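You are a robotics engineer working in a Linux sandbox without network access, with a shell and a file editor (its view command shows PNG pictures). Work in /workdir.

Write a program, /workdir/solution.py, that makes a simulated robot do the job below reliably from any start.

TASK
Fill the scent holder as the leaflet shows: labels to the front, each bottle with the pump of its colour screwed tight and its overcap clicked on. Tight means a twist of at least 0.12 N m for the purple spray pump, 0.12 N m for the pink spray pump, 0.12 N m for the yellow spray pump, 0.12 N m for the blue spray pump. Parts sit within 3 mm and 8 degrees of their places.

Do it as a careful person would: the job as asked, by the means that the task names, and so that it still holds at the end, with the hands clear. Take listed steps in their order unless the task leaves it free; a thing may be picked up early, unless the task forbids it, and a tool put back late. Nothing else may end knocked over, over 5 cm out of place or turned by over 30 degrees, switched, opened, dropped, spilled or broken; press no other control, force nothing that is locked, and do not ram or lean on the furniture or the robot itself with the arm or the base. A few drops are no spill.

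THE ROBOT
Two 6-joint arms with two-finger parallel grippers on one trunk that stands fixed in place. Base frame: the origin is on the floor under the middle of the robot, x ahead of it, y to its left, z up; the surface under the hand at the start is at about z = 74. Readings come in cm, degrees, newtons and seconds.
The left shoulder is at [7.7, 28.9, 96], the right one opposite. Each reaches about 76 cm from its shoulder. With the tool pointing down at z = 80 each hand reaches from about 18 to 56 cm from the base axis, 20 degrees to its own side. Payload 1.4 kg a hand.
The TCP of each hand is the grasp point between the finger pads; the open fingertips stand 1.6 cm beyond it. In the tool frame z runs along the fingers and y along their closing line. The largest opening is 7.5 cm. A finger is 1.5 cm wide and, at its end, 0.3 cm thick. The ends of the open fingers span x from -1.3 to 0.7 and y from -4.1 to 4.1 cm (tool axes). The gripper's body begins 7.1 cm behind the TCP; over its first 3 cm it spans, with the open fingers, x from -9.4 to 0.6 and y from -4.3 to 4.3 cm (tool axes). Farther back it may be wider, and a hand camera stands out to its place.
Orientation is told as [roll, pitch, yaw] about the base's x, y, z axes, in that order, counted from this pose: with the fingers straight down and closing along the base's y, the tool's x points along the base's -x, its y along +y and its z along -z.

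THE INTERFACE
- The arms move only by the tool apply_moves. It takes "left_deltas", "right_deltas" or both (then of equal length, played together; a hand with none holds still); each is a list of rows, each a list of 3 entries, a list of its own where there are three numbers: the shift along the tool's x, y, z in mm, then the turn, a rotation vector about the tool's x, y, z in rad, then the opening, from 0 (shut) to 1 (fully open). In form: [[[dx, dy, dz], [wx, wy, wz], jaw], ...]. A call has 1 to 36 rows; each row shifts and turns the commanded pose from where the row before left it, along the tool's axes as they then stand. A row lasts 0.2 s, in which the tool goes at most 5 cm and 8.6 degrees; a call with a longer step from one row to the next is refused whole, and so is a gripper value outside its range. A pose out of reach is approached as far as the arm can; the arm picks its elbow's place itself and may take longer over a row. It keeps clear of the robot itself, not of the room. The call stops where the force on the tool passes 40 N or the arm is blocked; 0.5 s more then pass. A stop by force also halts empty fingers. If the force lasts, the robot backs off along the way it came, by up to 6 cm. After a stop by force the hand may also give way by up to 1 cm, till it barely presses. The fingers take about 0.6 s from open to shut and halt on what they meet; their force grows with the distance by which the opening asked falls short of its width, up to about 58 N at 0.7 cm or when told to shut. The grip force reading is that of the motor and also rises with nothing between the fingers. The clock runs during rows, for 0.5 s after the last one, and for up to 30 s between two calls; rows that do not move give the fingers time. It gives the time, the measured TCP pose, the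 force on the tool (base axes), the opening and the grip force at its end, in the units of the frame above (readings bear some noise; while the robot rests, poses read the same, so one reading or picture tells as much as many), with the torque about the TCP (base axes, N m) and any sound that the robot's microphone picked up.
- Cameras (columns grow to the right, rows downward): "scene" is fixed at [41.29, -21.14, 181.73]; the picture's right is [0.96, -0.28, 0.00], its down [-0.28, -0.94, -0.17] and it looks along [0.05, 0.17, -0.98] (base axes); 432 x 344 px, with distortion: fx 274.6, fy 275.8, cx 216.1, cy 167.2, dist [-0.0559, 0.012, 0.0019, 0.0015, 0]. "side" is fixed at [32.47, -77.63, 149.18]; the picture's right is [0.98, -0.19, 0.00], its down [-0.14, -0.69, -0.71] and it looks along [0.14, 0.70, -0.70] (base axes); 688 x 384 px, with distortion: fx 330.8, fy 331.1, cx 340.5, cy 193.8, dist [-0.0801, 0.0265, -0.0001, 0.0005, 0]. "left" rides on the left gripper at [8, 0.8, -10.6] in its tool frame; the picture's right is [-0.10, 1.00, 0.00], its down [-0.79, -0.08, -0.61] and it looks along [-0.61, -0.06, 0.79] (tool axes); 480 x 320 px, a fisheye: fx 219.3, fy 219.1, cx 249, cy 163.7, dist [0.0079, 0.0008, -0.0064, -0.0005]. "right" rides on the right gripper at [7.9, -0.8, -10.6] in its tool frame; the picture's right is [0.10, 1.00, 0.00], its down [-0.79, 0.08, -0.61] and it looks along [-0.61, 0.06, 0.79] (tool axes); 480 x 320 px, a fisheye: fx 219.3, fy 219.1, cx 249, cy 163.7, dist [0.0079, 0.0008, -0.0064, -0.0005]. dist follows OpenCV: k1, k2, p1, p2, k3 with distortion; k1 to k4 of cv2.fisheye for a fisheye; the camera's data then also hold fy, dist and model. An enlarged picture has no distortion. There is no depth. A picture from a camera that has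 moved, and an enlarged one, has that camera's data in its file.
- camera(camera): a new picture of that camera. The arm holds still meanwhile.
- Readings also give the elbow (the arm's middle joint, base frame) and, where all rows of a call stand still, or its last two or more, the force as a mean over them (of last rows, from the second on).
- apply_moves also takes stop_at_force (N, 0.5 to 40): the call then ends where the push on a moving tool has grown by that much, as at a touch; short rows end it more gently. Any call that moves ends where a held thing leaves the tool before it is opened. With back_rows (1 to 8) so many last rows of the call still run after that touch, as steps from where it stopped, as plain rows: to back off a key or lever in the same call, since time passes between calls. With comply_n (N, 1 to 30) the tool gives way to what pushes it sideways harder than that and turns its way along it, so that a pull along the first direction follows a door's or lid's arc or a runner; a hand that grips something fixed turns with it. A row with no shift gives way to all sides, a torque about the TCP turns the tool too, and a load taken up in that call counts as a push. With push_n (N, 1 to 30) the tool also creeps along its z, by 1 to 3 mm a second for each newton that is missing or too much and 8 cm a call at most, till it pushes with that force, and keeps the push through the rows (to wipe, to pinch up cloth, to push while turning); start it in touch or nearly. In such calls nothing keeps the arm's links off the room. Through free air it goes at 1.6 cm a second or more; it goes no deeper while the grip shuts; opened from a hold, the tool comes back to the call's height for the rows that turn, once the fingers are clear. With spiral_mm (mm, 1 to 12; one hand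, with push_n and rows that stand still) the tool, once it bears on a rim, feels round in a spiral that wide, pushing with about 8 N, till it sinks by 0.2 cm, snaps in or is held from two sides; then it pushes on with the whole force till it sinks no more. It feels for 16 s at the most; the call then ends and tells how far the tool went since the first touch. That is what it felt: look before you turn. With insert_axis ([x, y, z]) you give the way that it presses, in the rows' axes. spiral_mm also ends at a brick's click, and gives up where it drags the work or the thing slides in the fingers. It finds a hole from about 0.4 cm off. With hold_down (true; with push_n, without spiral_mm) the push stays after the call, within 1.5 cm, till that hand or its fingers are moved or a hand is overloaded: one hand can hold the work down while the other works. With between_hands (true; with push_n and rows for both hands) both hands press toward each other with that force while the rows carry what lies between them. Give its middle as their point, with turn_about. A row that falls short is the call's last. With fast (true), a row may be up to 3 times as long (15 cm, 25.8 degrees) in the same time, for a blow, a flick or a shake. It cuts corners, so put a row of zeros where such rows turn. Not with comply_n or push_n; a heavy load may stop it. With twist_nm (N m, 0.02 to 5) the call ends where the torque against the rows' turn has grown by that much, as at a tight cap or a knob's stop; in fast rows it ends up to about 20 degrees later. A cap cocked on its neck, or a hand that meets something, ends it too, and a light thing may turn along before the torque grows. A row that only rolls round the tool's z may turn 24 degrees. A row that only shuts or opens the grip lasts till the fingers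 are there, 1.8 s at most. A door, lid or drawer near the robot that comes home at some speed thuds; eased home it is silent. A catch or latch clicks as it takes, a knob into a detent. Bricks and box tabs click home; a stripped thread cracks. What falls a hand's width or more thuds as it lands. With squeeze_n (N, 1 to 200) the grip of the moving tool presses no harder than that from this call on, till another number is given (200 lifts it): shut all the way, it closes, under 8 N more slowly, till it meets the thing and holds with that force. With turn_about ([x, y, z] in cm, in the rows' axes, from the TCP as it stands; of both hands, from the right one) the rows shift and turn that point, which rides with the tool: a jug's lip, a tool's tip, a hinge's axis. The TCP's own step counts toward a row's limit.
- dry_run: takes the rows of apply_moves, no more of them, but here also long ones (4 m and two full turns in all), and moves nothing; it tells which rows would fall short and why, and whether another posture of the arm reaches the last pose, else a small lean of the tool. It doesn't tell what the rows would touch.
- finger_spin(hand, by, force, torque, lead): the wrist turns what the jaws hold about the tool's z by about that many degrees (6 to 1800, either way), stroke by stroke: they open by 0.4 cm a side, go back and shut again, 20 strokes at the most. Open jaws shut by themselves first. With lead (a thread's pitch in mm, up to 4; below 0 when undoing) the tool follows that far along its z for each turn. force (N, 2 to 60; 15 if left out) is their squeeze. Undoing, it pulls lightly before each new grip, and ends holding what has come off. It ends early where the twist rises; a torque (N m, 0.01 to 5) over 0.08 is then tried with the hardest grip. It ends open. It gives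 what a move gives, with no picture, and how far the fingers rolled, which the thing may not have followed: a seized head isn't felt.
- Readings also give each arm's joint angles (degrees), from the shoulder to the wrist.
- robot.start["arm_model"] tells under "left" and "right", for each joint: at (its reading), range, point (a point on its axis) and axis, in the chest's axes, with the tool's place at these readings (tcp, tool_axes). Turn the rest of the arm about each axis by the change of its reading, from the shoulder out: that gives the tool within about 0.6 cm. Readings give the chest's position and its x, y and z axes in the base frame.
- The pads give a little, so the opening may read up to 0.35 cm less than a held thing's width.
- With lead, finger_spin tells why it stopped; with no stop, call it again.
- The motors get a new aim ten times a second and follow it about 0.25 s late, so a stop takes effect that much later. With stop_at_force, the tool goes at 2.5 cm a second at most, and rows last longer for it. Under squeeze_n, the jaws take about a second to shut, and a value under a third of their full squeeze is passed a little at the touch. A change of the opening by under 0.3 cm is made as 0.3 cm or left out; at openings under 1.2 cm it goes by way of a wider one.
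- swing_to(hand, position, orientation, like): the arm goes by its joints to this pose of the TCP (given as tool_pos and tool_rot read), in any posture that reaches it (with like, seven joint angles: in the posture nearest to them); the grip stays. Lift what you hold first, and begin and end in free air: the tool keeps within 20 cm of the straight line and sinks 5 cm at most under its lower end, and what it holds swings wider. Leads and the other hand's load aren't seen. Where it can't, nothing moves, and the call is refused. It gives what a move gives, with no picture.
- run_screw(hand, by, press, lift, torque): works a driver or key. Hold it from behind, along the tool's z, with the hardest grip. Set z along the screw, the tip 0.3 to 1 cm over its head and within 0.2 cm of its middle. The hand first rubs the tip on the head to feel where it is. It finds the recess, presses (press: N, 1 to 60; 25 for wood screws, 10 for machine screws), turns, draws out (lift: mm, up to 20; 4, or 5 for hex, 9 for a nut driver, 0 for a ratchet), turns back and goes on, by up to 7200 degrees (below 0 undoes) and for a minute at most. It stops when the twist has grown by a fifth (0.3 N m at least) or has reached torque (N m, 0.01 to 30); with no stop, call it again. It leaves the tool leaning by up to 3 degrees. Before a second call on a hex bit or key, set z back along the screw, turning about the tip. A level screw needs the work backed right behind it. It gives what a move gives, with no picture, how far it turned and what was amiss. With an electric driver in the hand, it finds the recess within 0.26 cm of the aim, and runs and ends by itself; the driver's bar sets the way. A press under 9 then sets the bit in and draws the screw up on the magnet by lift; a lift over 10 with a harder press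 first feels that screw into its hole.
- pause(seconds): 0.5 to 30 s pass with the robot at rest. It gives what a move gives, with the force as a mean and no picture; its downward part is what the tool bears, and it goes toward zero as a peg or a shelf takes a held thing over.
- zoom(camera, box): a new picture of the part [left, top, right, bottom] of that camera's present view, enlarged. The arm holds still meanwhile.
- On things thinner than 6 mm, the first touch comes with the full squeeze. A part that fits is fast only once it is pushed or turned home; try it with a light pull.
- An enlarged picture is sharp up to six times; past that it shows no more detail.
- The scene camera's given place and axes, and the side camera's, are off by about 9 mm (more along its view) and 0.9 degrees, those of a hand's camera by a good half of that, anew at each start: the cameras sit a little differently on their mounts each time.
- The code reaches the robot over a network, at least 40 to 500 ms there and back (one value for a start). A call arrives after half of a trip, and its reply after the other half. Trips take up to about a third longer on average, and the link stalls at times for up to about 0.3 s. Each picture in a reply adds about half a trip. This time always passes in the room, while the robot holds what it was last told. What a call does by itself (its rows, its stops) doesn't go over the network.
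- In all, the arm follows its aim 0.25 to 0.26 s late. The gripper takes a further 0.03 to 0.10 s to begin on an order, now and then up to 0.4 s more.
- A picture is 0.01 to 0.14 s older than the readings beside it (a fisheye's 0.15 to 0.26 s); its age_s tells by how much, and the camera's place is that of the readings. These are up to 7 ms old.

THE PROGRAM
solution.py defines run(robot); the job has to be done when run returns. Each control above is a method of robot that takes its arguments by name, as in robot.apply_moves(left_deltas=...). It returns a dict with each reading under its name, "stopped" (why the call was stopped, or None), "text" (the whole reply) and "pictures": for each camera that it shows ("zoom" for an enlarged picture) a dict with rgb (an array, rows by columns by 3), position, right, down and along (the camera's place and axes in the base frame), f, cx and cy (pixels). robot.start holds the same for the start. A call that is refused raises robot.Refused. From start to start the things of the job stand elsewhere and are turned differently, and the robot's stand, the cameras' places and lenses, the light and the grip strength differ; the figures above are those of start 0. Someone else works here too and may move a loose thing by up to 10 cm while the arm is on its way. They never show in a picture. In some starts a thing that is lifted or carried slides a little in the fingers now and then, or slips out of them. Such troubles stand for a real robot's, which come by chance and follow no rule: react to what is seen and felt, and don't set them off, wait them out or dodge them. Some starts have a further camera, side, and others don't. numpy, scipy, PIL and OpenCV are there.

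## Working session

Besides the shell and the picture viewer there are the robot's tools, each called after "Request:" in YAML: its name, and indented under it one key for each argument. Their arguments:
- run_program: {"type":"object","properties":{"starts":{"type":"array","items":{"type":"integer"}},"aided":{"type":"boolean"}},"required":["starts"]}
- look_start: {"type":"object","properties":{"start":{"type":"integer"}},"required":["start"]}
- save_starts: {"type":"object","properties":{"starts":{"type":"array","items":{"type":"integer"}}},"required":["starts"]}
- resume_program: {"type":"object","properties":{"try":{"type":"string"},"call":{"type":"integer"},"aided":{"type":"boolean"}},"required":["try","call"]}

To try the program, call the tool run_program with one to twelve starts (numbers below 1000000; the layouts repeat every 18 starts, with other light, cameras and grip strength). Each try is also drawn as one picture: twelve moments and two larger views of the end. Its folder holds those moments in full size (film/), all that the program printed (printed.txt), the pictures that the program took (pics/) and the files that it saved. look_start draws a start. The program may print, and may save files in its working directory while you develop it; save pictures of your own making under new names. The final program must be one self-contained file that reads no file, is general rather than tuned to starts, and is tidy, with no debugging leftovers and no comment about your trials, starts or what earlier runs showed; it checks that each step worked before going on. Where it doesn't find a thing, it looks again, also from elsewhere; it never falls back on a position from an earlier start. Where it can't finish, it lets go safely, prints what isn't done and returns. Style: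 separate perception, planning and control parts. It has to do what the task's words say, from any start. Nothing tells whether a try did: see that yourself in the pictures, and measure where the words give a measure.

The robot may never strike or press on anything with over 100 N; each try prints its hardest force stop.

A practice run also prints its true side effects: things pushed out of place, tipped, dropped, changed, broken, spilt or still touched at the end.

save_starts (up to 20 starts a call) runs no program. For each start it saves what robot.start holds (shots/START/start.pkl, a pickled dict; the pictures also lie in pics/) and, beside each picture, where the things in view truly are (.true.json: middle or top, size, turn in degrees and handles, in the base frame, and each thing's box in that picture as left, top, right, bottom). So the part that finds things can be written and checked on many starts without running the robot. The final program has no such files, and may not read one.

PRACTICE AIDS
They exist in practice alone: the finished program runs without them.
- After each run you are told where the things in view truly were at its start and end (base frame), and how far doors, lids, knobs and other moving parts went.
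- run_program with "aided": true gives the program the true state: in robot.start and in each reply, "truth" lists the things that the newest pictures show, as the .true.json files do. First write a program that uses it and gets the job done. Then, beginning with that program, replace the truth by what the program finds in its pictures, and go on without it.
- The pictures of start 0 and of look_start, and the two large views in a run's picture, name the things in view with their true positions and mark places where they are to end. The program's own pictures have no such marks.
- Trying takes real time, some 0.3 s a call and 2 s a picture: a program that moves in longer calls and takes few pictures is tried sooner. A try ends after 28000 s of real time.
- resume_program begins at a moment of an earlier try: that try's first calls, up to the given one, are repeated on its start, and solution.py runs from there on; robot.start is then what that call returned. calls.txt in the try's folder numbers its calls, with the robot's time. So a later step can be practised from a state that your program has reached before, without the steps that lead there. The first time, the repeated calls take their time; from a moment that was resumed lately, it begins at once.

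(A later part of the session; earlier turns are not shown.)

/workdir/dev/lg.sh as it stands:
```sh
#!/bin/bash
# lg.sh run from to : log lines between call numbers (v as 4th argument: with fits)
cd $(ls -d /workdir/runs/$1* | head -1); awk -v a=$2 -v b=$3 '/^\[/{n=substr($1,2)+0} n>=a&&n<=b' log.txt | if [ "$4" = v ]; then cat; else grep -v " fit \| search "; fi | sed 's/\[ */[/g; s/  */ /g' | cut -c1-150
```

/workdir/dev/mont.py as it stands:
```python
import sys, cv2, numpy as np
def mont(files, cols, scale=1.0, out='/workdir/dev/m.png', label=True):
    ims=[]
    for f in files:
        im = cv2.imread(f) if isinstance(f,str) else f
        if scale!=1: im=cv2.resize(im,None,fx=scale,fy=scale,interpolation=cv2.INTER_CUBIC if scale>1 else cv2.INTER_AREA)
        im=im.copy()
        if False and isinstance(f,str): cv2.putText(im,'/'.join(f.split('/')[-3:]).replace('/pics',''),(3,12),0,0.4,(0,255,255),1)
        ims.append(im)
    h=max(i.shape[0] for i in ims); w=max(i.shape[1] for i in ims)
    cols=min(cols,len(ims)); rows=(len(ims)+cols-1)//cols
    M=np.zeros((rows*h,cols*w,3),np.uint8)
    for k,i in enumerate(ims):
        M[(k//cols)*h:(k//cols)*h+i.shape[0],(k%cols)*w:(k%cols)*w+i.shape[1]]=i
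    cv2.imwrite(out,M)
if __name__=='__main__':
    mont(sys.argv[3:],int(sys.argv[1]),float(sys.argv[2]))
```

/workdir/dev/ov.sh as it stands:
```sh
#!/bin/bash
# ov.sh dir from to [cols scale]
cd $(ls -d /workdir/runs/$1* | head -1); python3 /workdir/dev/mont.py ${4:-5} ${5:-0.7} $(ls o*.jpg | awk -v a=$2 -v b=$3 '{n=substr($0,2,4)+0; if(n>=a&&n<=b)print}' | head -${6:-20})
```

```bash
cd /workdir/dev; ./lg.sh 039_start16 300 400 v | cut -c1-220
```

```text
[301 503s] plunge -0.03 [0.2 -0.12 0.03] [-2.2 3.5 0.1] in 3
[301 503s] FED blue bottle 0.60 tries 1 [0. 0.]
[303 506s] sink 0.07 [-0.06 -0.14 -0.07] [-1.2 1.6 1. ] in 2
[303 506s] release left
[306 512s] check_seat blue bottle
[306 512s] go left xyz [42.6 -7.6 88.7] head 0 lean 30
[308 515s] search blue 0.98 xyz [48.83 -6.57 74.85] yaw -90.1 lean 0.6
[308 515s] DONE blue bottle []
[308 515s] CHECKPOINT bluebottle
[308 515s] INSTALL purple pump
[308 515s] inspect purple pump
[308 515s] go left xyz [19. 50. 97.] head 58 lean 0
[310 525s] go right xyz [51.4 -33.5 94.5] head -6 lean 20
[312 531s] search purple 0.83 xyz [56.24 -34.89 81.35] yaw 67.7 lean 0.3
[312 531s] PLAN purple pump xyz [56.24 -34.89 81.41] yaw 67.7 lean 0.0 right xyz [55.9 -35.4 83.2] head 58 lean 45 final
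[312 531s] pick right purple pump xyz [-0.6 0.1 1.8] head -10 lean 45
[312 531s] go right xyz [55.9 -35.4 88.7] head 58 lean 45
[314 536s] search purple 0.76 xyz [56.3 -35.08 81.3 ] yaw 67.6 lean 0.2
[314 536s] fit purple 0.97 xyz [56.31 -35.07 81.29] yaw 66.0 lean 0.4
[315 536s] settle [0.04 -0.18 -0.76] -> [0.04 -0.18 -0.76] 0.29 in 0
[317 539s] search purple 0.25 xyz [56.15 -34.45 81.28] yaw 66.0 lean 0.4
[317 539s] fit purple 1.00 xyz [56.32 -35.08 81.26] yaw 64.3 lean 0.5
[317 539s] settle [0.02 -0.08 0.02] -> [0.02 -0.08 0.02] 0.21 in 0
[319 544s] settle [0.03 -0.04 -0.33] -> [-0.06 -0.01 -0.1 ] 0.12 in 1
[320 544s] search purple 0.20 xyz [55.84 -35.56 81.26] yaw 64.5 lean 0.5
[320 544s] fit purple 0.75 xyz [56.06 -35.63 81.24] yaw 63.2 lean 0.4
[320 544s] SETBACK the purple pump is not where it was ['install', 'carry', 'pick', 'locate']
[320 544s] TROUBLE purple pump ['the purple pump is not where it was']
[320 544s] CHECKPOINT rec
[320 544s] recover purple pump
[321 546s] withdraw right
[324 551s] find purple pump
[324 551s] go right xyz [19. -50. 97.] head -58 lean 0
[335 560s] fit purple 1.00 xyz [56.42 -35.07 81.41] yaw 64.5 lean 0.0
[335 560s] fit purple 0.33 xyz [49.38 17.75 75.71] yaw -104.6 lean 105.0
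[335 560s] fit purple 0.37 xyz [49.8 17.62 75.71] yaw -74.7 lean 105.0
[335 560s] fit purple 0.30 xyz [49.95 17.68 75.71] yaw -107.6 lean 105.0
[335 560s] fit purple 0.43 xyz [49.9 18.14 75.71] yaw -47.6 lean 105.0
[335 560s] fit purple 0.22 xyz [48.93 18.63 75.71] yaw -136.6 lean 105.0
[335 560s] fit purple 0.40 xyz [49.56 18.08 75.35] yaw 90.3 lean 90.0
[335 560s] SURVEY ['purple pump'] missing []
[335 560s] spot purple pump [56.42 -35.07 82.42]
[335 560s] go right xyz [48.5 -35.3 97.5] head 9 lean 20
[337 570s] search purple 0.79 xyz [56.22 -34.86 81.28] yaw 67.5 lean 0.2
[337 570s] search purple 0.00 None
[337 570s] search purple 0.00 None
[337 570s] inspect purple pump
[337 570s] go right xyz [51.2 -33.3 94.4] head -6 lean 20
[339 573s] search purple 0.82 xyz [56.26 -34.88 81.27] yaw 65.7 lean 0.5
[339 573s] PLAN purple pump xyz [56.26 -34.88 81.28] yaw 65.7 lean 0.0 right xyz [55.9 -35.4 83.1] head 56 lean 45 final
[339 573s] pick right purple pump xyz [-0.6 0.1 1.8] head -10 lean 45
[339 573s] go right xyz [55.9 -35.4 88.6] head 56 lean 45
[341 577s] search purple 0.80 xyz [56.3 -35.08 81.29] yaw 67.8 lean 0.2
[343 579s] settle [0.21 -0.36 -0.57] -> [0.18 -0.01 0.18] 0.19 in 1
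[345 582s] search purple 0.00 None
[345 582s] fit purple 0.94 xyz [56.35 -35. 81.27] yaw 67.1 lean 0.2
[345 582s] settle [0.01 0.09 0.12] -> [0.01 0.09 0.12] 0.11 in 0
[352 595s] settle [-0.01 0.15 -0.42] -> [-0.23 0.07 -0.2 ] 0.31 in 6
[353 595s] search purple 0.00 None
[353 595s] fit purple 0.73 xyz [55.97 -34.98 79.59] yaw 67.1 lean 0.2
[353 595s] SETBACK the purple pump is not where it was ['install', 'carry', 'pick', 'locate']
[353 595s] TROUBLE purple pump ['the purple pump is not where it was']
[353 595s] CHECKPOINT rec
[353 595s] recover purple pump
[354 598s] withdraw right
[357 603s] find purple pump
[357 603s] go right xyz [19. -50. 97.] head -58 lean 0
[368 613s] fit purple 1.00 xyz [56.42 -35.07 81.41] yaw 64.5 lean 0.0
[368 613s] fit purple 0.39 xyz [49.6 17.55 75.71] yaw -72.1 lean 105.0
[368 613s] fit purple 0.31 xyz [49.37 17.74 75.71] yaw -104.7 lean 105.0
[368 613s] fit purple 0.29 xyz [49.99 17.64 75.71] yaw -106.6 lean 105.0
[368 613s] fit purple 0.31 xyz [48.96 18.65 75.71] yaw -137.5 lean 105.0
[368 613s] fit purple 0.12 xyz [49.99 19.78 75.71] yaw 90.4 lean 105.0
[368 613s] SURVEY ['purple pump'] missing []
[368 613s] spot purple pump [56.42 -35.07 82.42]
[368 613s] go right xyz [46.4 -33. 95.9] head -6 lean 30
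[370 622s] search purple 0.87 xyz [56.28 -34.88 81.21] yaw 62.4 lean 0.2
[370 622s] search purple 0.00 None
[370 622s] search purple 0.00 None
[370 622s] inspect purple pump
[370 622s] go right xyz [49.4 -33.1 93.3] head -6 lean 30
[372 624s] search purple 0.93 xyz [56.42 -34.92 81.17] yaw 61.2 lean 0.2
[372 624s] PLAN purple pump xyz [56.42 -34.92 81.21] yaw 61.2 lean 0.0 right xyz [55.8 -34.4 82.9] head -39 lean 60 final
[372 624s] pick right purple pump xyz [0.1 0.8 1.6] head -100 lean 60
[372 624s] go right xyz [55.8 -34.4 88.4] head -39 lean 60
[374 628s] search purple 0.92 xyz [56.34 -34.92 81.09] yaw 63.4 lean 0.4
[376 630s] settle [-0.29 0.03 -0.85] -> [0.08 -0.03 -0.06] 0.09 in 1
[378 632s] search purple 0.93 xyz [56.4 -35.12 81.06] yaw 67.2 lean 0.5
[379 634s] settle [0.09 -0.13 0.03] -> [0.02 0.11 -0.44] 0.25 in 1
[381 639s] settle [-0.06 -0.05 -0.48] -> [-0.06 -0.06 0.12] 0.15 in 1
[382 639s] search purple 0.80 xyz [56.56 -35.05 81.08] yaw 68.6 lean 0.7
[387 650s] settle [0.11 0.01 0.14] -> [-0.01 0.01 -0.01] 0.02 in 5
[393 662s] held 1 0.93 [-0. -0.01 -0.03] [0.23 -0.09 0. ] xyz [56.55 -35.01 89.44] yaw 68.6 lean 0.8
[393 662s] insert right purple pump
[393 662s] go right xyz [48.2 15. 95.1] head 5 lean 60
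[396 670s] held 1 0.95 [-0. -0. -0.04] [0.38 -0.09 0.01] xyz [49.09 15.26 93.97] yaw 104.9 lean 0.7
[397 670s] fit purple 0.98 xyz [48.91 14.93 74.73] yaw -90.8 lean 0.1
[397 670s] stack 0.00 xyz [48.91 14.93 74.73] yaw -90.8 lean 0.1
[399 674s] settle [-0.18 -0.39 -2.1 ] -> [0.1 -0.03 0.22] 0.17 in 2
[400 674s] held 1 0.92 [-0. -0.03 -0.03] [-0. -0.04 0.01] xyz [48.91 15.03 91.68] yaw 104.9 lean 0.3
```

```bash
cd /workdir/dev; ./ov.sh 039_start14 321 345 5 0.7 10; cp m.png m1.png; ./ov.sh 039_start16 312 353 5 0.7 20
```

```text
(no output)
```

View /workdir/dev/m1.png

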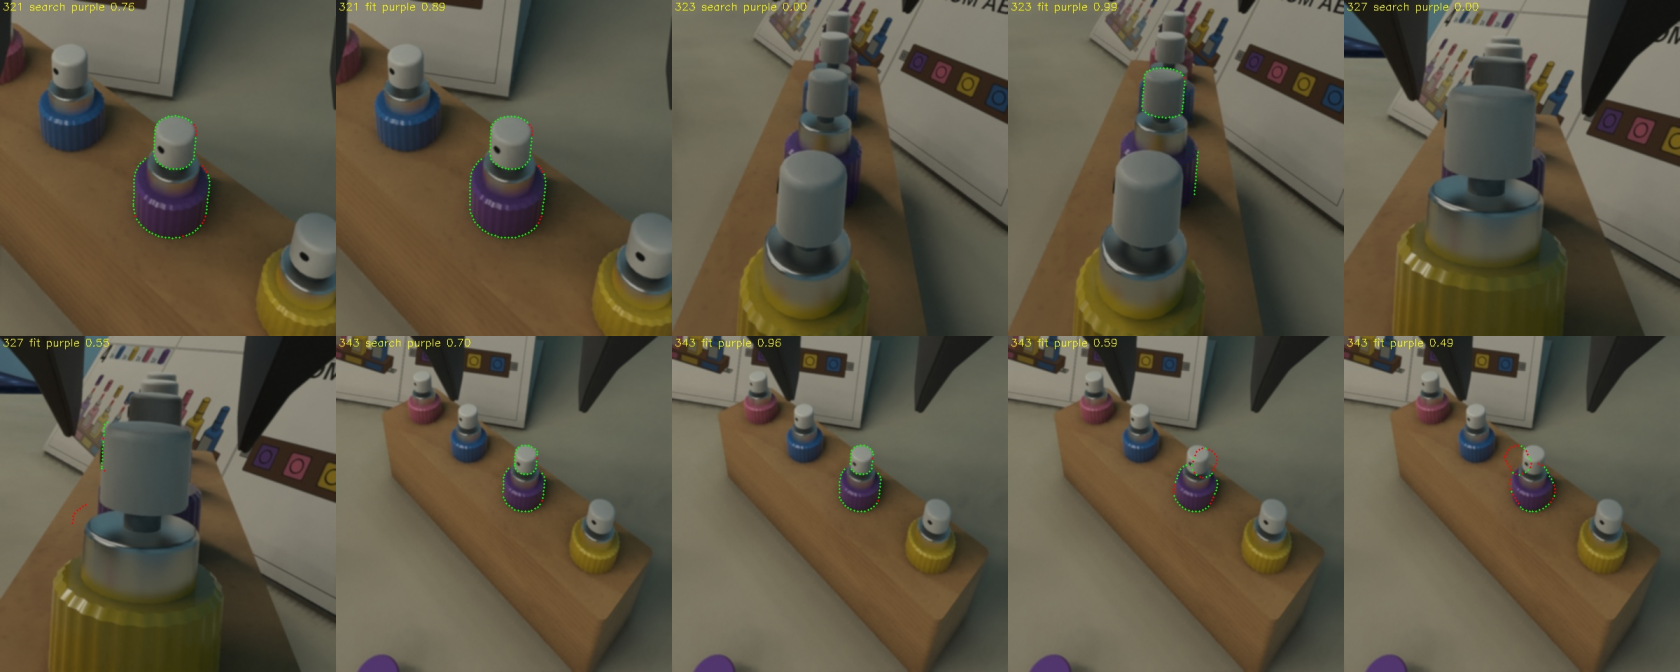

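View /workdir/dev/m.png

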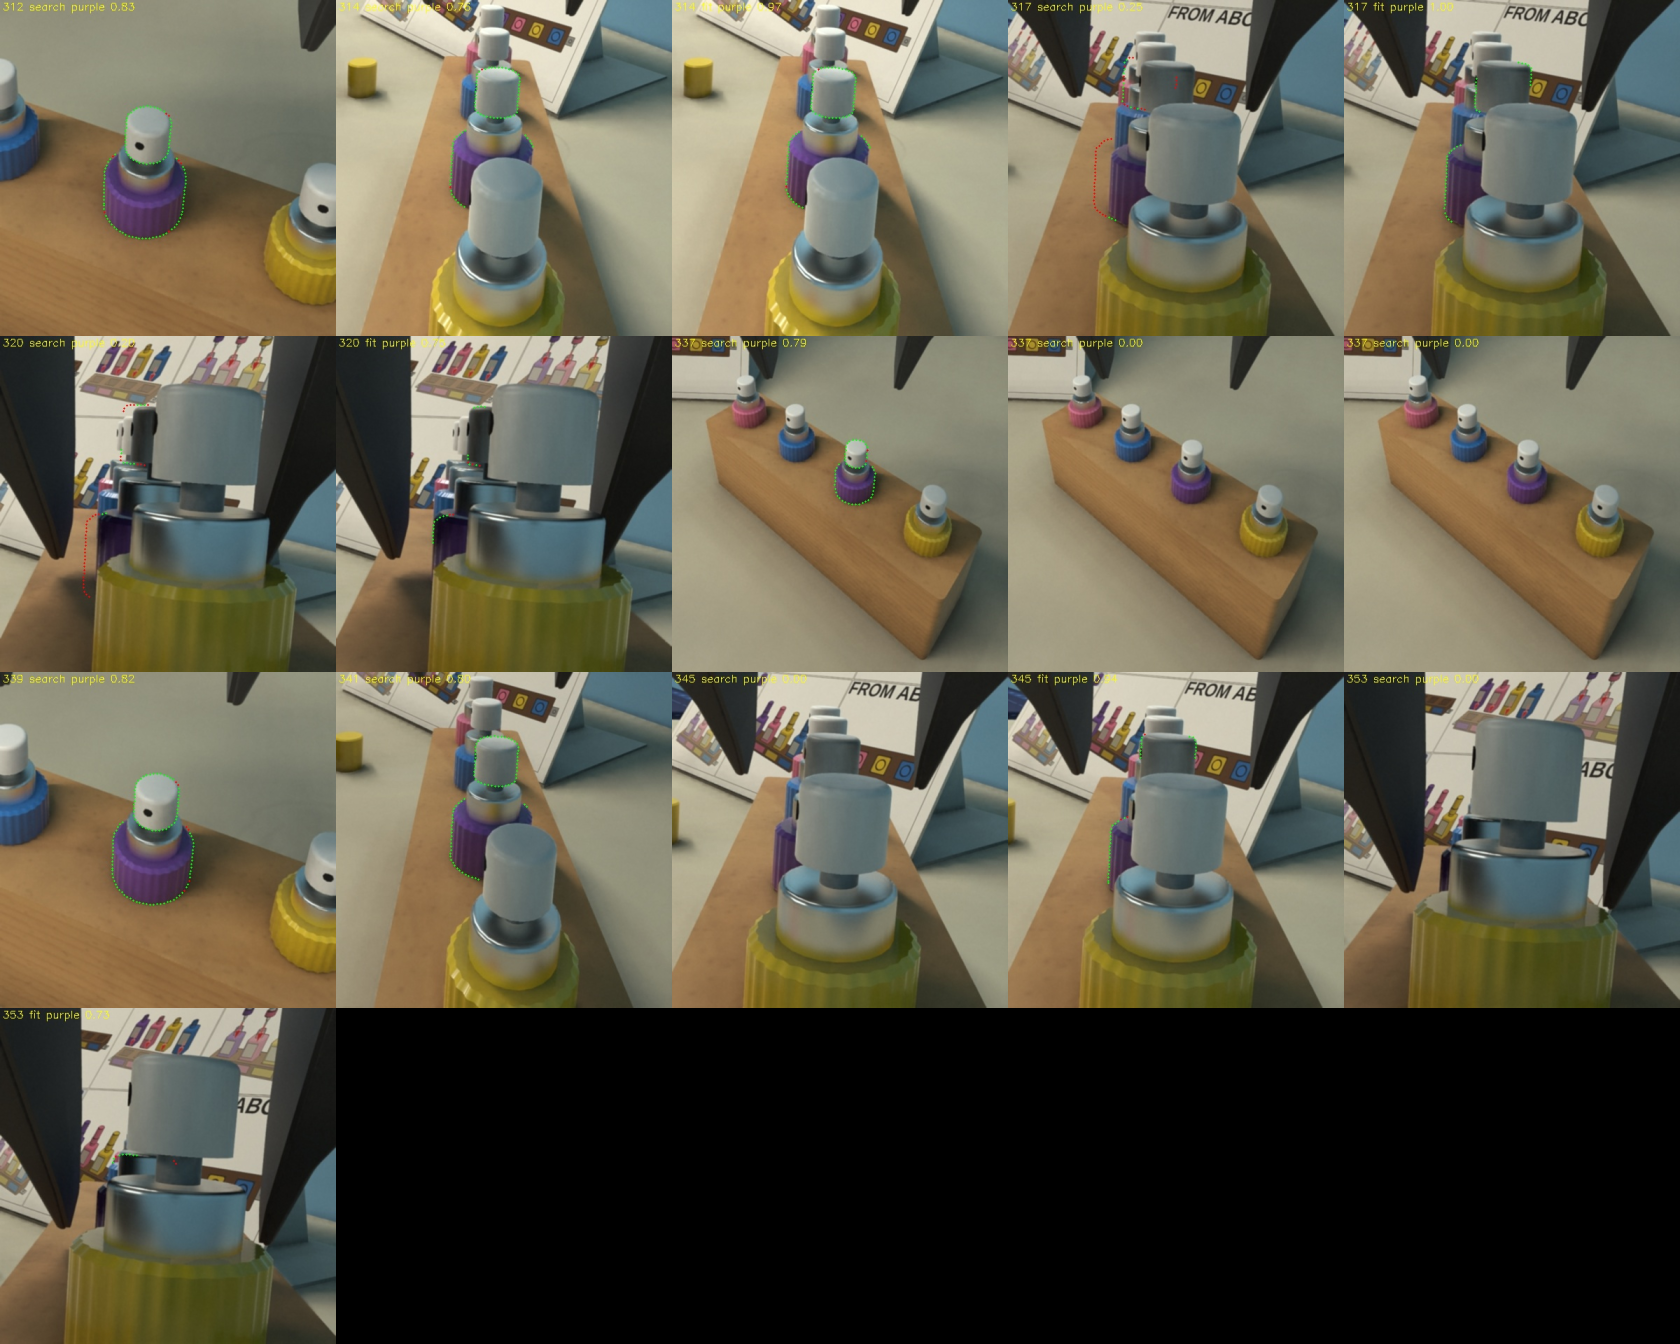

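```bash
cd /workdir/dev; ./lg.sh 039_start15 1175 1300 v | cut -c1-220 | grep -v "hoist\|line_up\|plunge"; ./ov.sh 039_start15 1185 1270 6 0.55 30
```

```text
[1176 2206s] go right xyz [45.6 -49.6 88.7] head -27 lean 20
[1178 2211s] search pink 0.91 xyz [52.15 -53.83 74.01] yaw 1.1 lean 0.4
[1178 2211s] PLAN pink cap xyz [52.15 -53.83 74. ] yaw 1.1 lean 0.0 right xyz [52.1 -53.6 76.8] head -79 lean 15 final
[1178 2211s] pick right pink cap xyz [-0. 0.2 2.8] head -80 lean 15
[1178 2211s] go right xyz [52.1 -53.6 81.8] head -79 lean 15
[1180 2217s] search pink 0.70 xyz [52.57 -54.28 74.01] yaw 1.8 lean 0.5
[1180 2217s] fit pink 0.83 xyz [52.56 -54.28 74.01] yaw 2.0 lean 0.6
[1183 2221s] settle [0.12 -0.45 -0.88] -> [0.1 0.11 -0.02] 0.15 in 2
[1185 2223s] search pink 0.65 xyz [52.72 -54.18 73.97] yaw 0.5 lean 0.7
[1185 2223s] fit pink 0.77 xyz [52.72 -54.17 73.98] yaw 0.1 lean 0.7
[1187 2227s] settle [-0.17 0.3 -0.49] -> [0.05 0.06 0.2 ] 0.13 in 2
[1191 2235s] settle [0.36 -0.15 -0.06] -> [-0.02 0.05 -0.11] 0.12 in 3
[1192 2235s] search pink 0.00 None
[1192 2235s] fit pink 0.06 xyz [51.53 -54.66 74.43] yaw 1.0 lean 0.7
[1192 2235s] SETBACK the pink cap is not where it was ['install', 'carry', 'pick', 'locate']
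[1192 2235s] TROUBLE pink cap ['the pink cap is not where it was']
[1192 2235s] CHECKPOINT rec
[1192 2235s] recover pink cap
[1193 2237s] withdraw right
[1196 2243s] find pink cap
[1196 2243s] go right xyz [19. -50. 97.] head -58 lean 0
[1206 2250s] fit pink 0.97 xyz [52.33 -53.67 74. ] yaw 0.2 lean 0.0
[1206 2250s] fit pink 0.00 xyz [45.25 -1.8 75.24] yaw 120.0 lean 90.0
[1206 2250s] fit pink 0.68 xyz [51.08 -52.63 75.23] yaw 171.4 lean 90.0
[1206 2250s] fit pink 0.42 xyz [51.74 -52.03 75.23] yaw -58.1 lean 90.0
[1206 2250s] fit pink 0.71 xyz [53.39 -54.5 75.23] yaw -39.1 lean 90.0
[1206 2250s] fit pink 0.46 xyz [53.15 -54.68 75.23] yaw -65.2 lean 90.0
[1206 2250s] fit pink 0.57 xyz [52.29 -53.62 77. ] yaw -179.4 lean 180.0
[1206 2250s] fit pink 0.57 xyz [52.28 -53.64 77. ] yaw -179.6 lean 180.0
[1206 2250s] fit pink 0.30 xyz [53.16 -54.16 77. ] yaw -179.5 lean 180.0
[1206 2250s] fit pink 0.15 xyz [43.86 -0.75 77. ] yaw 180.0 lean 180.0
[1206 2250s] fit pink 0.21 xyz [4.386e+01 -5.000e-02 7.700e+01] yaw 180.0 lean 180.0
[1206 2250s] SURVEY ['pink cap'] missing []
[1206 2250s] spot pink cap [52.33 -53.67 75.97]
[1206 2250s] go right xyz [47.7 -50.7 91.3] head -27 lean 10
[1208 2258s] search pink 0.83 xyz [52.37 -53.96 73.95] yaw 0.7 lean 0.0
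[1208 2258s] search pink 0.61 xyz [53.92 -54.7 75.21] yaw 167.6 lean 90.0
[1208 2258s] fit pink 0.61 xyz [53.93 -54.7 74.98] yaw 164.3 lean 81.2
[1208 2258s] fit pink 0.75 xyz [54.47 -54.96 73.64] yaw 95.7 lean 76.7
[1208 2258s] fit pink 0.61 xyz [53.83 -54.68 75.42] yaw -81.8 lean 102.4
[1208 2258s] fit pink 0.81 xyz [54.2 -54.83 73.92] yaw 177.4 lean 70.2
[1208 2258s] fit pink 0.60 xyz [53.64 -54.62 75.73] yaw 1.1 lean 105.8
[1208 2258s] search pink 0.68 xyz [52.33 -53.94 76.9 ] yaw 178.9 lean 179.9
[1208 2258s] fit pink 0.60 xyz [52.3 -53.9 76.91] yaw -179.5 lean 178.1
[1208 2258s] fit pink 0.52 xyz [52.56 -54.09 76.55] yaw 180.0 lean 174.9
[1208 2258s] fit pink 0.58 xyz [52.15 -53.8 77.11] yaw 179.8 lean 176.1
[1208 2258s] fit pink 0.61 xyz [52.87 -54.22 76.14] yaw 175.8 lean 174.4
[1208 2258s] fit pink 0.58 xyz [52.07 -53.77 77.22] yaw 176.9 lean 175.7
[1208 2258s] inspect pink cap
[1208 2258s] go right xyz [45.6 -49.9 88.6] head -27 lean 20
[1210 2261s] search pink 0.95 xyz [52.23 -53.92 73.95] yaw 2.0 lean 0.1
[1210 2261s] PLAN pink cap xyz [52.23 -53.92 73.95] yaw 2.0 lean 0.0 right xyz [52.2 -53.7 76.7] head -78 lean 15 final
[1210 2261s] pick right pink cap xyz [-0. 0.2 2.8] head -80 lean 15
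[1210 2261s] go right xyz [52.2 -53.7 81.7] head -78 lean 15
[1212 2267s] search pink 0.75 xyz [52.6 -54.3 74.02] yaw 1.4 lean 0.4
[1212 2267s] fit pink 0.84 xyz [52.59 -54.3 74.01] yaw 2.0 lean 0.5
[1214 2269s] settle [0.08 -0.47 -1.09] -> [-0.1 -0.03 -0.36] 0.15 in 1
[1216 2271s] search pink 0.62 xyz [52.63 -54.3 73.95] yaw 0.7 lean 0.8
[1216 2271s] fit pink 0.74 xyz [52.62 -54.28 73.97] yaw 1.1 lean 0.9
[1216 2271s] settle [0.07 0.01 -0.14] -> [0.07 0.01 -0.14] 0.18 in 0
[1218 2277s] settle [0.15 -0.1 0.41] -> [0.06 -0.07 -0.04] 0.10 in 1
[1219 2277s] search pink 0.00 None
[1219 2277s] fit pink 0.49 xyz [52.79 -54.55 74.35] yaw -0.3 lean 0.8
[1219 2277s] SETBACK the pink cap is not where it was ['install', 'carry', 'pick', 'locate']
[1219 2277s] TROUBLE pink cap ['the pink cap is not where it was']
[1219 2277s] CHECKPOINT rec
[1219 2277s] recover pink cap
[1220 2279s] withdraw right
[1223 2285s] find pink cap
[1223 2285s] go right xyz [19. -50. 97.] head -58 lean 0
[1233 2291s] fit pink 0.97 xyz [52.36 -53.67 74. ] yaw 0.3 lean 0.0
[1233 2291s] fit pink 0.00 xyz [45.25 -1.8 75.24] yaw 120.0 lean 90.0
[1233 2291s] fit pink 0.63 xyz [51.13 -52.5 75.23] yaw 138.8 lean 90.0
[1233 2291s] fit pink 0.45 xyz [53.2 -54.69 75.23] yaw -62.5 lean 90.0
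[1233 2291s] fit pink 0.53 xyz [51.72 -52.11 75.23] yaw -65.5 lean 90.0
[1233 2291s] fit pink 0.67 xyz [53.41 -54.47 75.23] yaw -46.8 lean 90.0
[1233 2291s] fit pink 0.57 xyz [52.32 -53.62 77. ] yaw -177.6 lean 180.0
[1233 2291s] fit pink 0.60 xyz [52.31 -53.64 77. ] yaw -179.6 lean 180.0
[1233 2291s] fit pink 0.31 xyz [53.16 -54.15 77. ] yaw -179.6 lean 180.0
[1233 2291s] SURVEY ['pink cap'] missing []
[1233 2291s] spot pink cap [52.36 -53.67 75.97]
[1233 2291s] go right xyz [49.2 -51.5 88.8] head -27 lean 10
[1235 2299s] search pink 0.87 xyz [52.7 -54.12 74.02] yaw 0.1 lean 0.0
[1235 2299s] search pink 0.64 xyz [54.12 -54.73 75.21] yaw 166.8 lean 90.0
[1235 2299s] fit pink 0.59 xyz [54.43 -54.79 74.95] yaw 157.4 lean 85.6
[1235 2299s] fit pink 0.71 xyz [54.76 -55.01 73.99] yaw 97.6 lean 78.7
[1235 2299s] fit pink 0.69 xyz [54.74 -54.95 74.45] yaw -95.0 lean 94.5
[1235 2299s] fit pink 0.83 xyz [54.49 -54.94 74.2 ] yaw 177.4 lean 72.2
[1235 2299s] fit pink 0.62 xyz [53.93 -54.69 76.02] yaw 1.1 lean 107.6
[1235 2299s] search pink 0.73 xyz [52.69 -54.11 76.92] yaw 179.0 lean 179.9
[1235 2299s] inspect pink cap
[1235 2299s] go right xyz [46. -50.1 88.7] head -27 lean 20
[1237 2302s] search pink 0.93 xyz [52.32 -54.01 73.88] yaw 2.6 lean 0.5
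[1237 2302s] PLAN pink cap xyz [52.32 -54.01 74.02] yaw 2.6 lean 0.0 right xyz [52.3 -53.8 76.8] head -87 lean 15 final
[1237 2302s] pick right pink cap xyz [0. 0.2 2.8] head -90 lean 15
[1237 2302s] go right xyz [52.3 -53.8 81.8] head -87 lean 15
[1239 2308s] search pink 0.60 xyz [52.72 -54.3 74.01] yaw 1.3 lean 0.4
[1239 2308s] fit pink 0.71 xyz [52.71 -54.29 74.01] yaw 0.1 lean 0.6
[1242 2312s] settle [0.34 -0.42 -1.1 ] -> [-0.22 0.11 -0.39] 0.27 in 2
[1244 2315s] search pink 0.00 None
[1244 2315s] fit pink 0.58 xyz [53.11 -54.39 74.41] yaw 1.5 lean 0.4
[1244 2315s] SETBACK the pink cap is not where it was ['install', 'carry', 'pick', 'locate']
[1244 2315s] TROUBLE pink cap ['the pink cap is not where it was']
[1244 2315s] CHECKPOINT rec
[1244 2315s] recover pink cap
[1245 2317s] withdraw right
[1246 2319s] find pink cap
[1246 2319s] go right xyz [19. -50. 97.] head -58 lean 0
[1256 2327s] fit pink 0.97 xyz [52.34 -53.65 74. ] yaw -0.1 lean 0.0
[1256 2327s] fit pink 0.00 xyz [45.25 -1.8 75.24] yaw 120.0 lean 90.0
[1256 2327s] fit pink 0.64 xyz [51.11 -52.6 75.23] yaw -45.0 lean 90.0
[1256 2327s] fit pink 0.49 xyz [53.24 -54.68 75.23] yaw -59.6 lean 90.0
[1256 2327s] fit pink 0.62 xyz [53.4 -54.48 75.23] yaw -44.0 lean 90.0
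[1256 2327s] fit pink 0.57 xyz [51.7 -52.12 75.23] yaw -54.8 lean 90.0
[1256 2327s] fit pink 0.60 xyz [52.3 -53.6 77. ] yaw -179.0 lean 180.0
[1256 2327s] fit pink 0.53 xyz [52.3 -53.62 77. ] yaw -179.4 lean 180.0
[1256 2327s] fit pink 0.21 xyz [43.87 -0.56 77. ] yaw 179.8 lean 180.0
[1256 2327s] fit pink 0.21 xyz [43.86 -0.22 77. ] yaw -180.0 lean 180.0
[1256 2327s] fit pink 0.32 xyz [53.18 -54.16 77. ] yaw -179.9 lean 180.0
[1256 2327s] SURVEY ['pink cap'] missing []
[1256 2327s] spot pink cap [52.34 -53.65 75.97]
[1256 2327s] go right xyz [42.3 -53.6 88.6] head 3 lean 30
[1258 2335s] search pink 0.91 xyz [52.15 -53.82 73.93] yaw 1.2 lean 0.1
[1258 2335s] search pink 0.81 xyz [53.45 -53.77 75.56] yaw 2.3 lean 90.1
[1258 2335s] search pink 0.76 xyz [52.07 -53.83 76.91] yaw 178.9 lean 180.0
[1258 2335s] inspect pink cap
[1258 2335s] go right xyz [49.5 -51.8 86.4] head -27 lean 10
[1260 2339s] search pink 0.90 xyz [52.47 -54.05 73.96] yaw 1.7 lean 0.4
[1260 2339s] PLAN pink cap xyz [52.47 -54.05 73.93] yaw 1.7 lean 0.0 right xyz [52.4 -53.8 76.7] head -78 lean 15 final
[1260 2339s] pick right pink cap xyz [-0. 0.2 2.8] head -80 lean 15
[1260 2339s] go right xyz [52.4 -53.8 81.7] head -78 lean 15
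[1262 2344s] search pink 0.70 xyz [52.66 -54.26 74.01] yaw -1.9 lean 0.5
[1262 2344s] fit pink 0.81 xyz [52.65 -54.24 74.03] yaw -3.7 lean 0.6
[1264 2347s] settle [0.57 -0.52 -0.08] -> [-0.15 0.14 0.05] 0.21 in 1
[1266 2349s] search pink 0.49 xyz [52.8 -54.31 74.04] yaw -6.6 lean 0.8
[1266 2349s] fit pink 0.74 xyz [52.79 -54.3 74.05] yaw -7.4 lean 0.9
[1266 2349s] SETBACK the pink cap is not where it was ['install', 'carry', 'pick', 'locate']
[1266 2349s] TROUBLE pink cap ['the pink cap is not where it was']
[1266 2349s] CHECKPOINT rec
[1266 2349s] recover pink cap
[1267 2351s] withdraw right
[1268 2353s] find pink cap
[1268 2353s] go right xyz [19. -50. 97.] head -58 lean 0
[1278 2359s] fit pink 0.34 xyz [44.63 0.25 74. ] yaw 0.3 lean 0.0
[1278 2359s] fit pink 0.94 xyz [52.37 -53.66 74. ] yaw -0.0 lean 0.0
[1278 2359s] fit pink 0.00 xyz [45.25 -1.8 75.24] yaw 120.0 lean 90.0
[1278 2359s] fit pink 0.71 xyz [51.03 -52.69 75.23] yaw -152.5 lean 90.0
[1278 2359s] fit pink 0.74 xyz [53.42 -54.49 75.23] yaw -46.1 lean 90.0
[1278 2359s] fit pink 0.21 xyz [43.6 -2.3 75.23] yaw 66.3 lean 90.0
[1278 2359s] fit pink 0.51 xyz [51.59 -52.22 75.23] yaw -57.3 lean 90.0
[1278 2359s] fit pink 0.57 xyz [52.32 -53.61 77. ] yaw -177.7 lean 180.0
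[1278 2359s] fit pink 0.50 xyz [52.31 -53.63 77. ] yaw -179.1 lean 180.0
[1278 2359s] fit pink 0.20 xyz [43.87 -0.13 77. ] yaw 180.0 lean 180.0
[1278 2359s] fit pink 0.13 xyz [43.87 -0.75 77. ] yaw -180.0 lean 180.0
[1278 2359s] fit pink 0.21 xyz [43.86 -1.05 77. ] yaw 179.9 lean 180.0
[1278 2359s] SURVEY ['pink cap'] missing []
[1278 2359s] spot pink cap [52.37 -53.66 75.97]
[1278 2359s] go right xyz [46.5 -53.4 87.9] head 3 lean 20
[1280 2368s] search pink 0.88 xyz [52.18 -53.87 73.9 ] yaw -0.6 lean 0.0
[1280 2368s] search pink 0.80 xyz [53.97 -53.77 75.03] yaw -179.0 lean 90.0
[1280 2368s] search pink 0.70 xyz [52.03 -53.87 76.93] yaw 178.6 lean 179.9
[1280 2368s] fit pink 0.65 xyz [52.15 -53.86 76.8 ] yaw 177.4 lean 178.6
[1280 2368s] fit pink 0.65 xyz [52.09 -53.88 76.85] yaw 176.7 lean 178.2
[1280 2368s] fit pink 0.65 xyz [52.25 -53.82 76.69] yaw 179.5 lean 178.2
[1280 2368s] fit pink 0.58 xyz [52.99 -53.75 76.46] yaw 177.2 lean 158.7
[1280 2368s] fit pink 0.58 xyz [51.6 -53.88 77.22] yaw 179.7 lean 172.2
[1280 2368s] inspect pink cap
[1280 2368s] go right xyz [40.7 -47.4 89.4] head -27 lean 30
[1282 2372s] search pink 0.97 xyz [52.39 -54.08 73.83] yaw 1.0 lean 0.4
[1282 2372s] PLAN pink cap xyz [52.39 -54.08 73.9 ] yaw 1.0 lean 0.0 right xyz [51.8 -54.4 76.4] head 31 lean 45 final
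[1282 2372s] pick right pink cap xyz [-0.6 -0.3 2.5] head 30 lean 45
[1282 2372s] go right xyz [51.8 -54.4 81.4] head 31 lean 45
[1284 2379s] search pink 0.97 xyz [51.96 -54.16 73.75] yaw -0.2 lean 0.5
[1285 2379s] settle [-0.2 -0.08 -0.14] -> [-0.2 -0.08 -0.14] 0.22 in 0
[1287 2382s] search pink 0.93 xyz [51.97 -54.16 73.78] yaw 0.3 lean 0.5
[1287 2382s] settle [-0.01 -0.14 0.11] -> [-0.01 -0.14 0.11] 0.15 in 0
[1292 2393s] settle [-0.08 0.04 -0.82] -> [0.05 -0.05 0.1 ] 0.12 in 4
[1293 2393s] search pink 0.78 xyz [51.97 -54.1 73.88] yaw 3.0 lean 0.4
[1293 2393s] fit pink 0.69 xyz [51.97 -54.1 73.88] yaw 4.1 lean 0.4
[1298 2404s] settle [0.05 0.01 0.2 ] -> [0.09 -0.03 0.07] 0.11 in 5
```

View /workdir/dev/m.png

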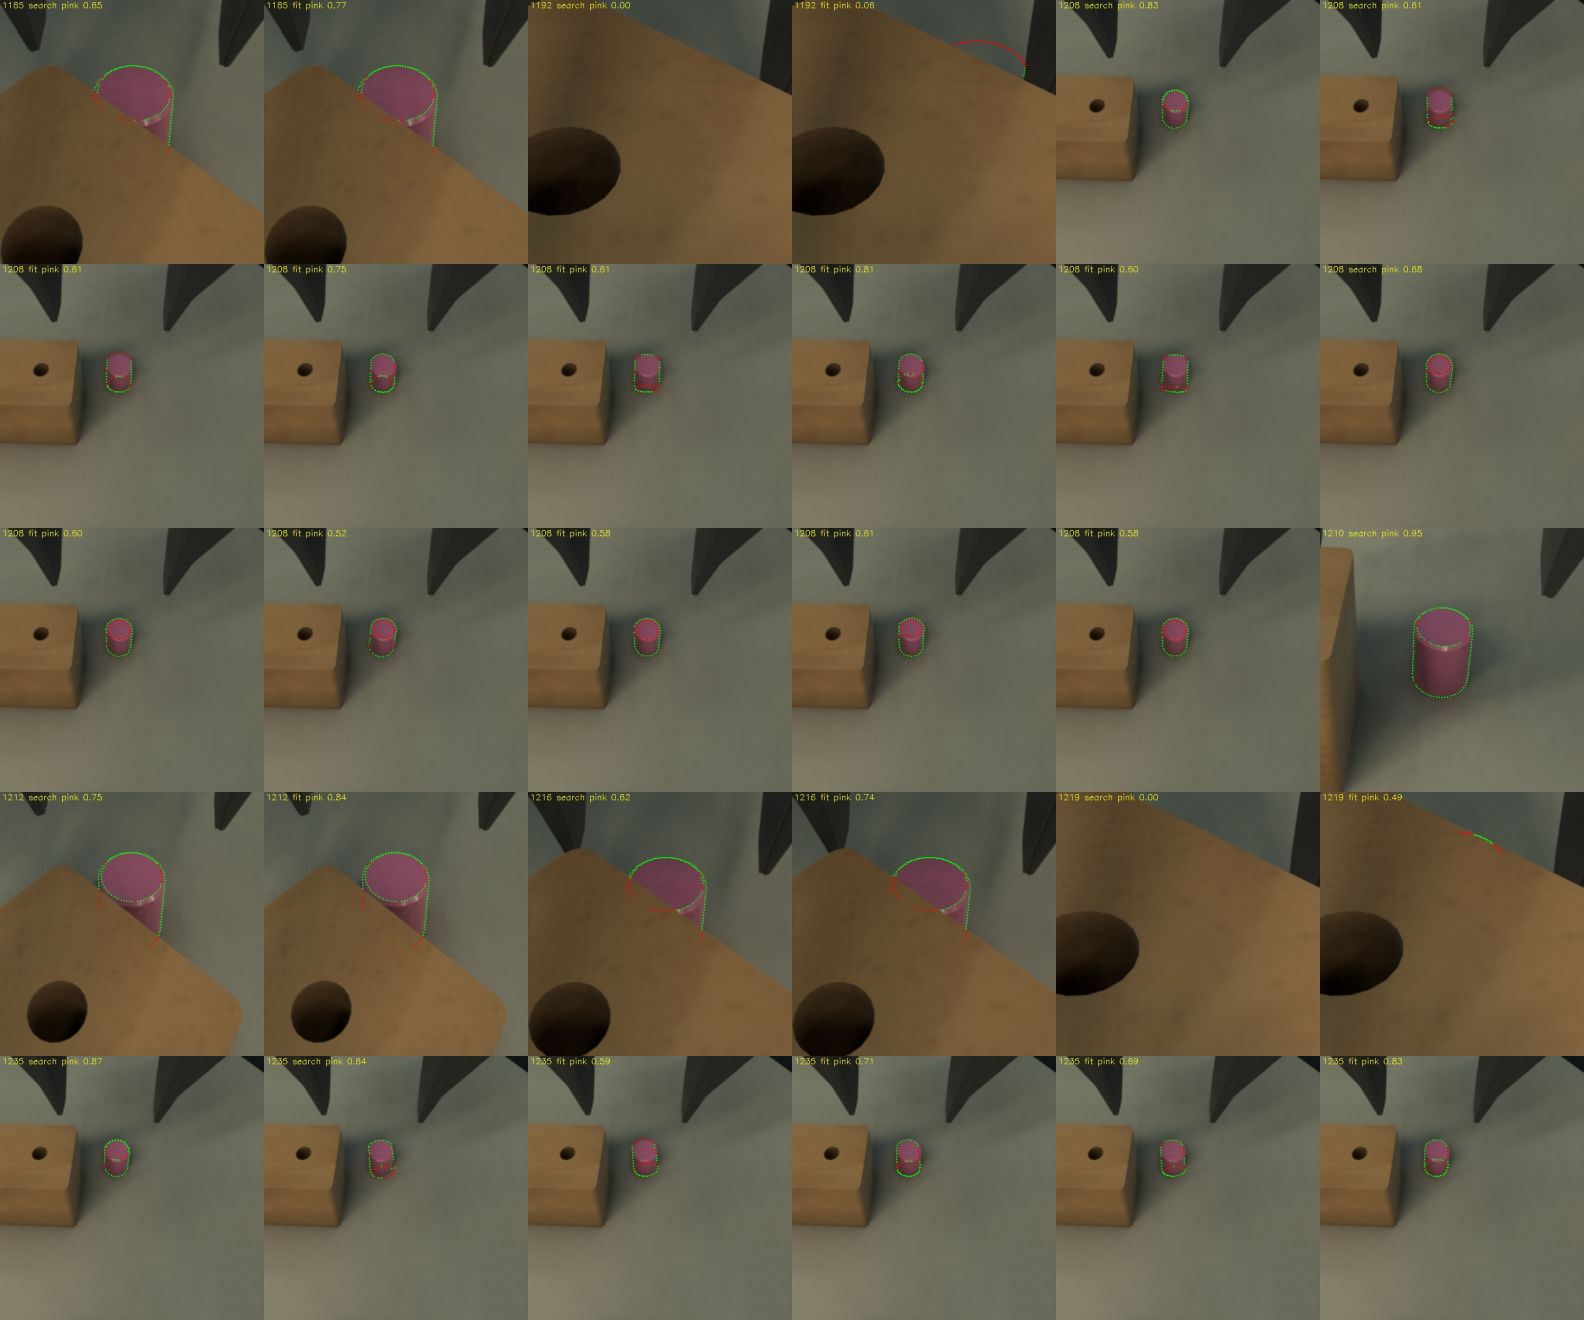

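```bash
cd /workdir/dev; ./lg.sh 039_start10 1170 1200 | cut -c1-200 | tail -32; echo ======; ./lg.sh 039_start15 340 362 | tail -18; echo =====; ./lg.sh 039_start15 1135 1158 | tail -22; echo ====; ./lg.sh 039_start16 1205 1222
```

```text
[1170 2501s] held 1 0.86 [0.02 0.02 0. ] [0.31 -1.34 0.02] xyz [46.79 -0.23 86.32] yaw -25.7 lean 0.4
[1171 2501s] stack 8.50 xyz [46.64 -0.2 74.72] yaw -93.5 lean 0.5
[1174 2508s] line_up [-0.05 0.08 -0.65] -> [-0.11 -0.07 -0.69] 0.02 in 3
[1178 2514s] plunge 0.04 [-0.16 0.06 -0.04] [-2.4 -2.8 1.9] in 4
[1178 2514s] FED yellow cap 0.86 tries 2 [0.13 -0.03]
[1178 2514s] release right
[1181 2520s] click yellow cap
[1181 2520s] go right xyz [46.7 0.2 92.5] head 40 lean 15
[1183 2524s] stack 10.07 xyz [47.65 0.31 75.56] yaw -92.7 lean 0.2
[1186 2535s] TEXT heard: snap
[1190 2544s] settle [-0.27 -0.19 -0.91] -> [-0.02 -0.03 -0.03] 0.05 in 5
[1190 2544s] line_up [-0.02 -0.03 -0.63] -> [-0.02 -0.03 -0.63] 0.06 in 0
[1193 2549s] plunge 0.88 [0.23 0.13 -0.88] [-4.2 -3.3 3. ] in 3
[1194 2551s] press [-1. 0.3 7. ] [0.01 0.05 0.1 ] ['snap']
[1195 2553s] SETBACK a pose is out of the right arm's reach ['install', 'click', 'move', 'follow']
[1195 2553s] TROUBLE yellow cap ["a pose is out of the right arm's reach"]
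[1195 2553s] CHECKPOINT rec
[1195 2553s] recover yellow cap
[1196 2554s] withdraw right
[1196 2554s] find yellow cap
[1196 2554s] go right xyz [19. -50. 97.] head -58 lean 0
======
[344 653s] settle [0.63 -0.31 -0.24] -> [0.08 -0.01 -0.02] 0.15 in 4
[351 670s] settle [-0.3 -0.18 -0.23] -> [-0.16 0.09 -0.98] 1.00 in 6
[358 681s] settle [-0.57 -0.1 -1.36] -> [0.04 0.18 0.2 ] 0.27 in 6
[359 684s] SETBACK a pose is out of the right arm's reach ['carry', 'pick', 'move', 'follow']
[359 684s] TROUBLE blue bottle ["a pose is out of the right arm's reach"]
[359 684s] CHECKPOINT rec
[359 684s] recover blue bottle
[360 685s] withdraw right
[361 685s] held 1 0.66 [-0.18 -0.03 -0.01] [-0.22 0.9 0.07] xyz [57.96 0.33 74.07] yaw -113.5 lean 1.7
[361 685s] PLAN blue bottle xyz [57.96 0.33 74.07] yaw -113.5 lean 1.7 right xyz [57.9 -0.2 80.5] head 66 lean 26 final
[361 685s] seat right blue bottle
[361 685s] go right xyz [46.9 -22.8 87.1] head 89 lean 27
=====
[1135 2131s] press [-5. -1.8 24.8] [0.43 0.17 1.44] []
[1139 2136s] stack 10.08 xyz [47.76 -0.51 74.97] yaw -93.6 lean 0.2
[1139 2136s] click purple cap
[1139 2136s] go right xyz [47.3 -0.4 92.5] head 40 lean 15
[1142 2140s] stack 10.07 xyz [48.17 -0.47 75.09] yaw -93.6 lean 0.2
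[1147 2153s] settle [-0.23 -0.34 -0.63] -> [-0.09 0.01 0.15] 0.18 in 3
[1147 2153s] line_up [-0.09 0.01 -0.45] -> [-0.09 0.01 -0.45] 0.06 in 0
[1151 2159s] plunge 1.04 [-0.14 -0. -1.04] [-6.1 -5.2 1.3] in 4
[1152 2160s] press [-9.3 -7. 3. ] [0.02 0.03 0.09] []
[1153 2162s] press [0.4 1. 9.8] [0.06 0.04 0.17] []
[1154 2163s] press [-7.6 -5.2 9.3] [0.05 0.02 0.27] []
[1155 2164s] TEXT heard: snap
[1155 2164s] press [-7.4 -6.5 11.5] [0.08 0.06 0.47] ['snap']
[1156 2166s] SETBACK a pose is out of the right arm's reach ['install', 'click', 'move', 'follow']
[1156 2166s] TROUBLE purple cap ["a pose is out of the right arm's reach"]
[1156 2166s] CHECKPOINT rec
[1156 2166s] recover purple cap
[1157 2168s] withdraw right
[1158 2170s] find purple cap
[1158 2170s] go right xyz [19. -50. 97.] head -58 lean 0
====
[1205 2261s] plunge -0.11 [0.07 0.09 0.11] [-3.8 -2.9 -0.6] in 3
[1205 2261s] FED yellow cap 0.70 tries 1 [0. 0.]
[1206 2261s] held 1 0.76 [-0.01 0.01 -0.03] [0.37 0.01 -0.04] xyz [48.77 0.52 86.64] yaw 14.8 lean 2.5
[1207 2261s] stack 8.50 xyz [48.88 0.64 74.88] yaw -92.7 lean 0.4
[1209 2265s] settle [0.19 0.13 -0.33] -> [-0.03 -0.02 0.2 ] 0.13 in 2
[1210 2265s] held 1 0.75 [-0.01 0. -0.03] [0.36 0.04 -0.02] xyz [48.95 0.63 86.14] yaw 14.8 lean 1.1
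[1211 2265s] stack 8.50 xyz [48.87 0.59 74.93] yaw -92.7 lean 0.3
[1211 2265s] line_up [-0.04 -0.05 -0.24] -> [-0.04 -0.05 -0.24] 0.02 in 0
[1216 2273s] plunge 0.04 [-0.03 0.01 -0.04] [-9.2 -6.6 1.2] in 5
[1216 2273s] FED yellow cap 0.86 tries 1 [0. 0.]
[1216 2273s] release right
[1218 2276s] SETBACK a pose is out of the right arm's reach ['cover', 'release', 'move', 'follow']
[1218 2276s] TROUBLE yellow cap ["a pose is out of the right arm's reach"]
[1218 2276s] CHECKPOINT rec
[1218 2276s] recover yellow cap
[1219 2277s] withdraw right
[1220 2279s] find yellow cap
[1220 2279s] go right xyz [19. -50. 97.] head -58 lean 0
```

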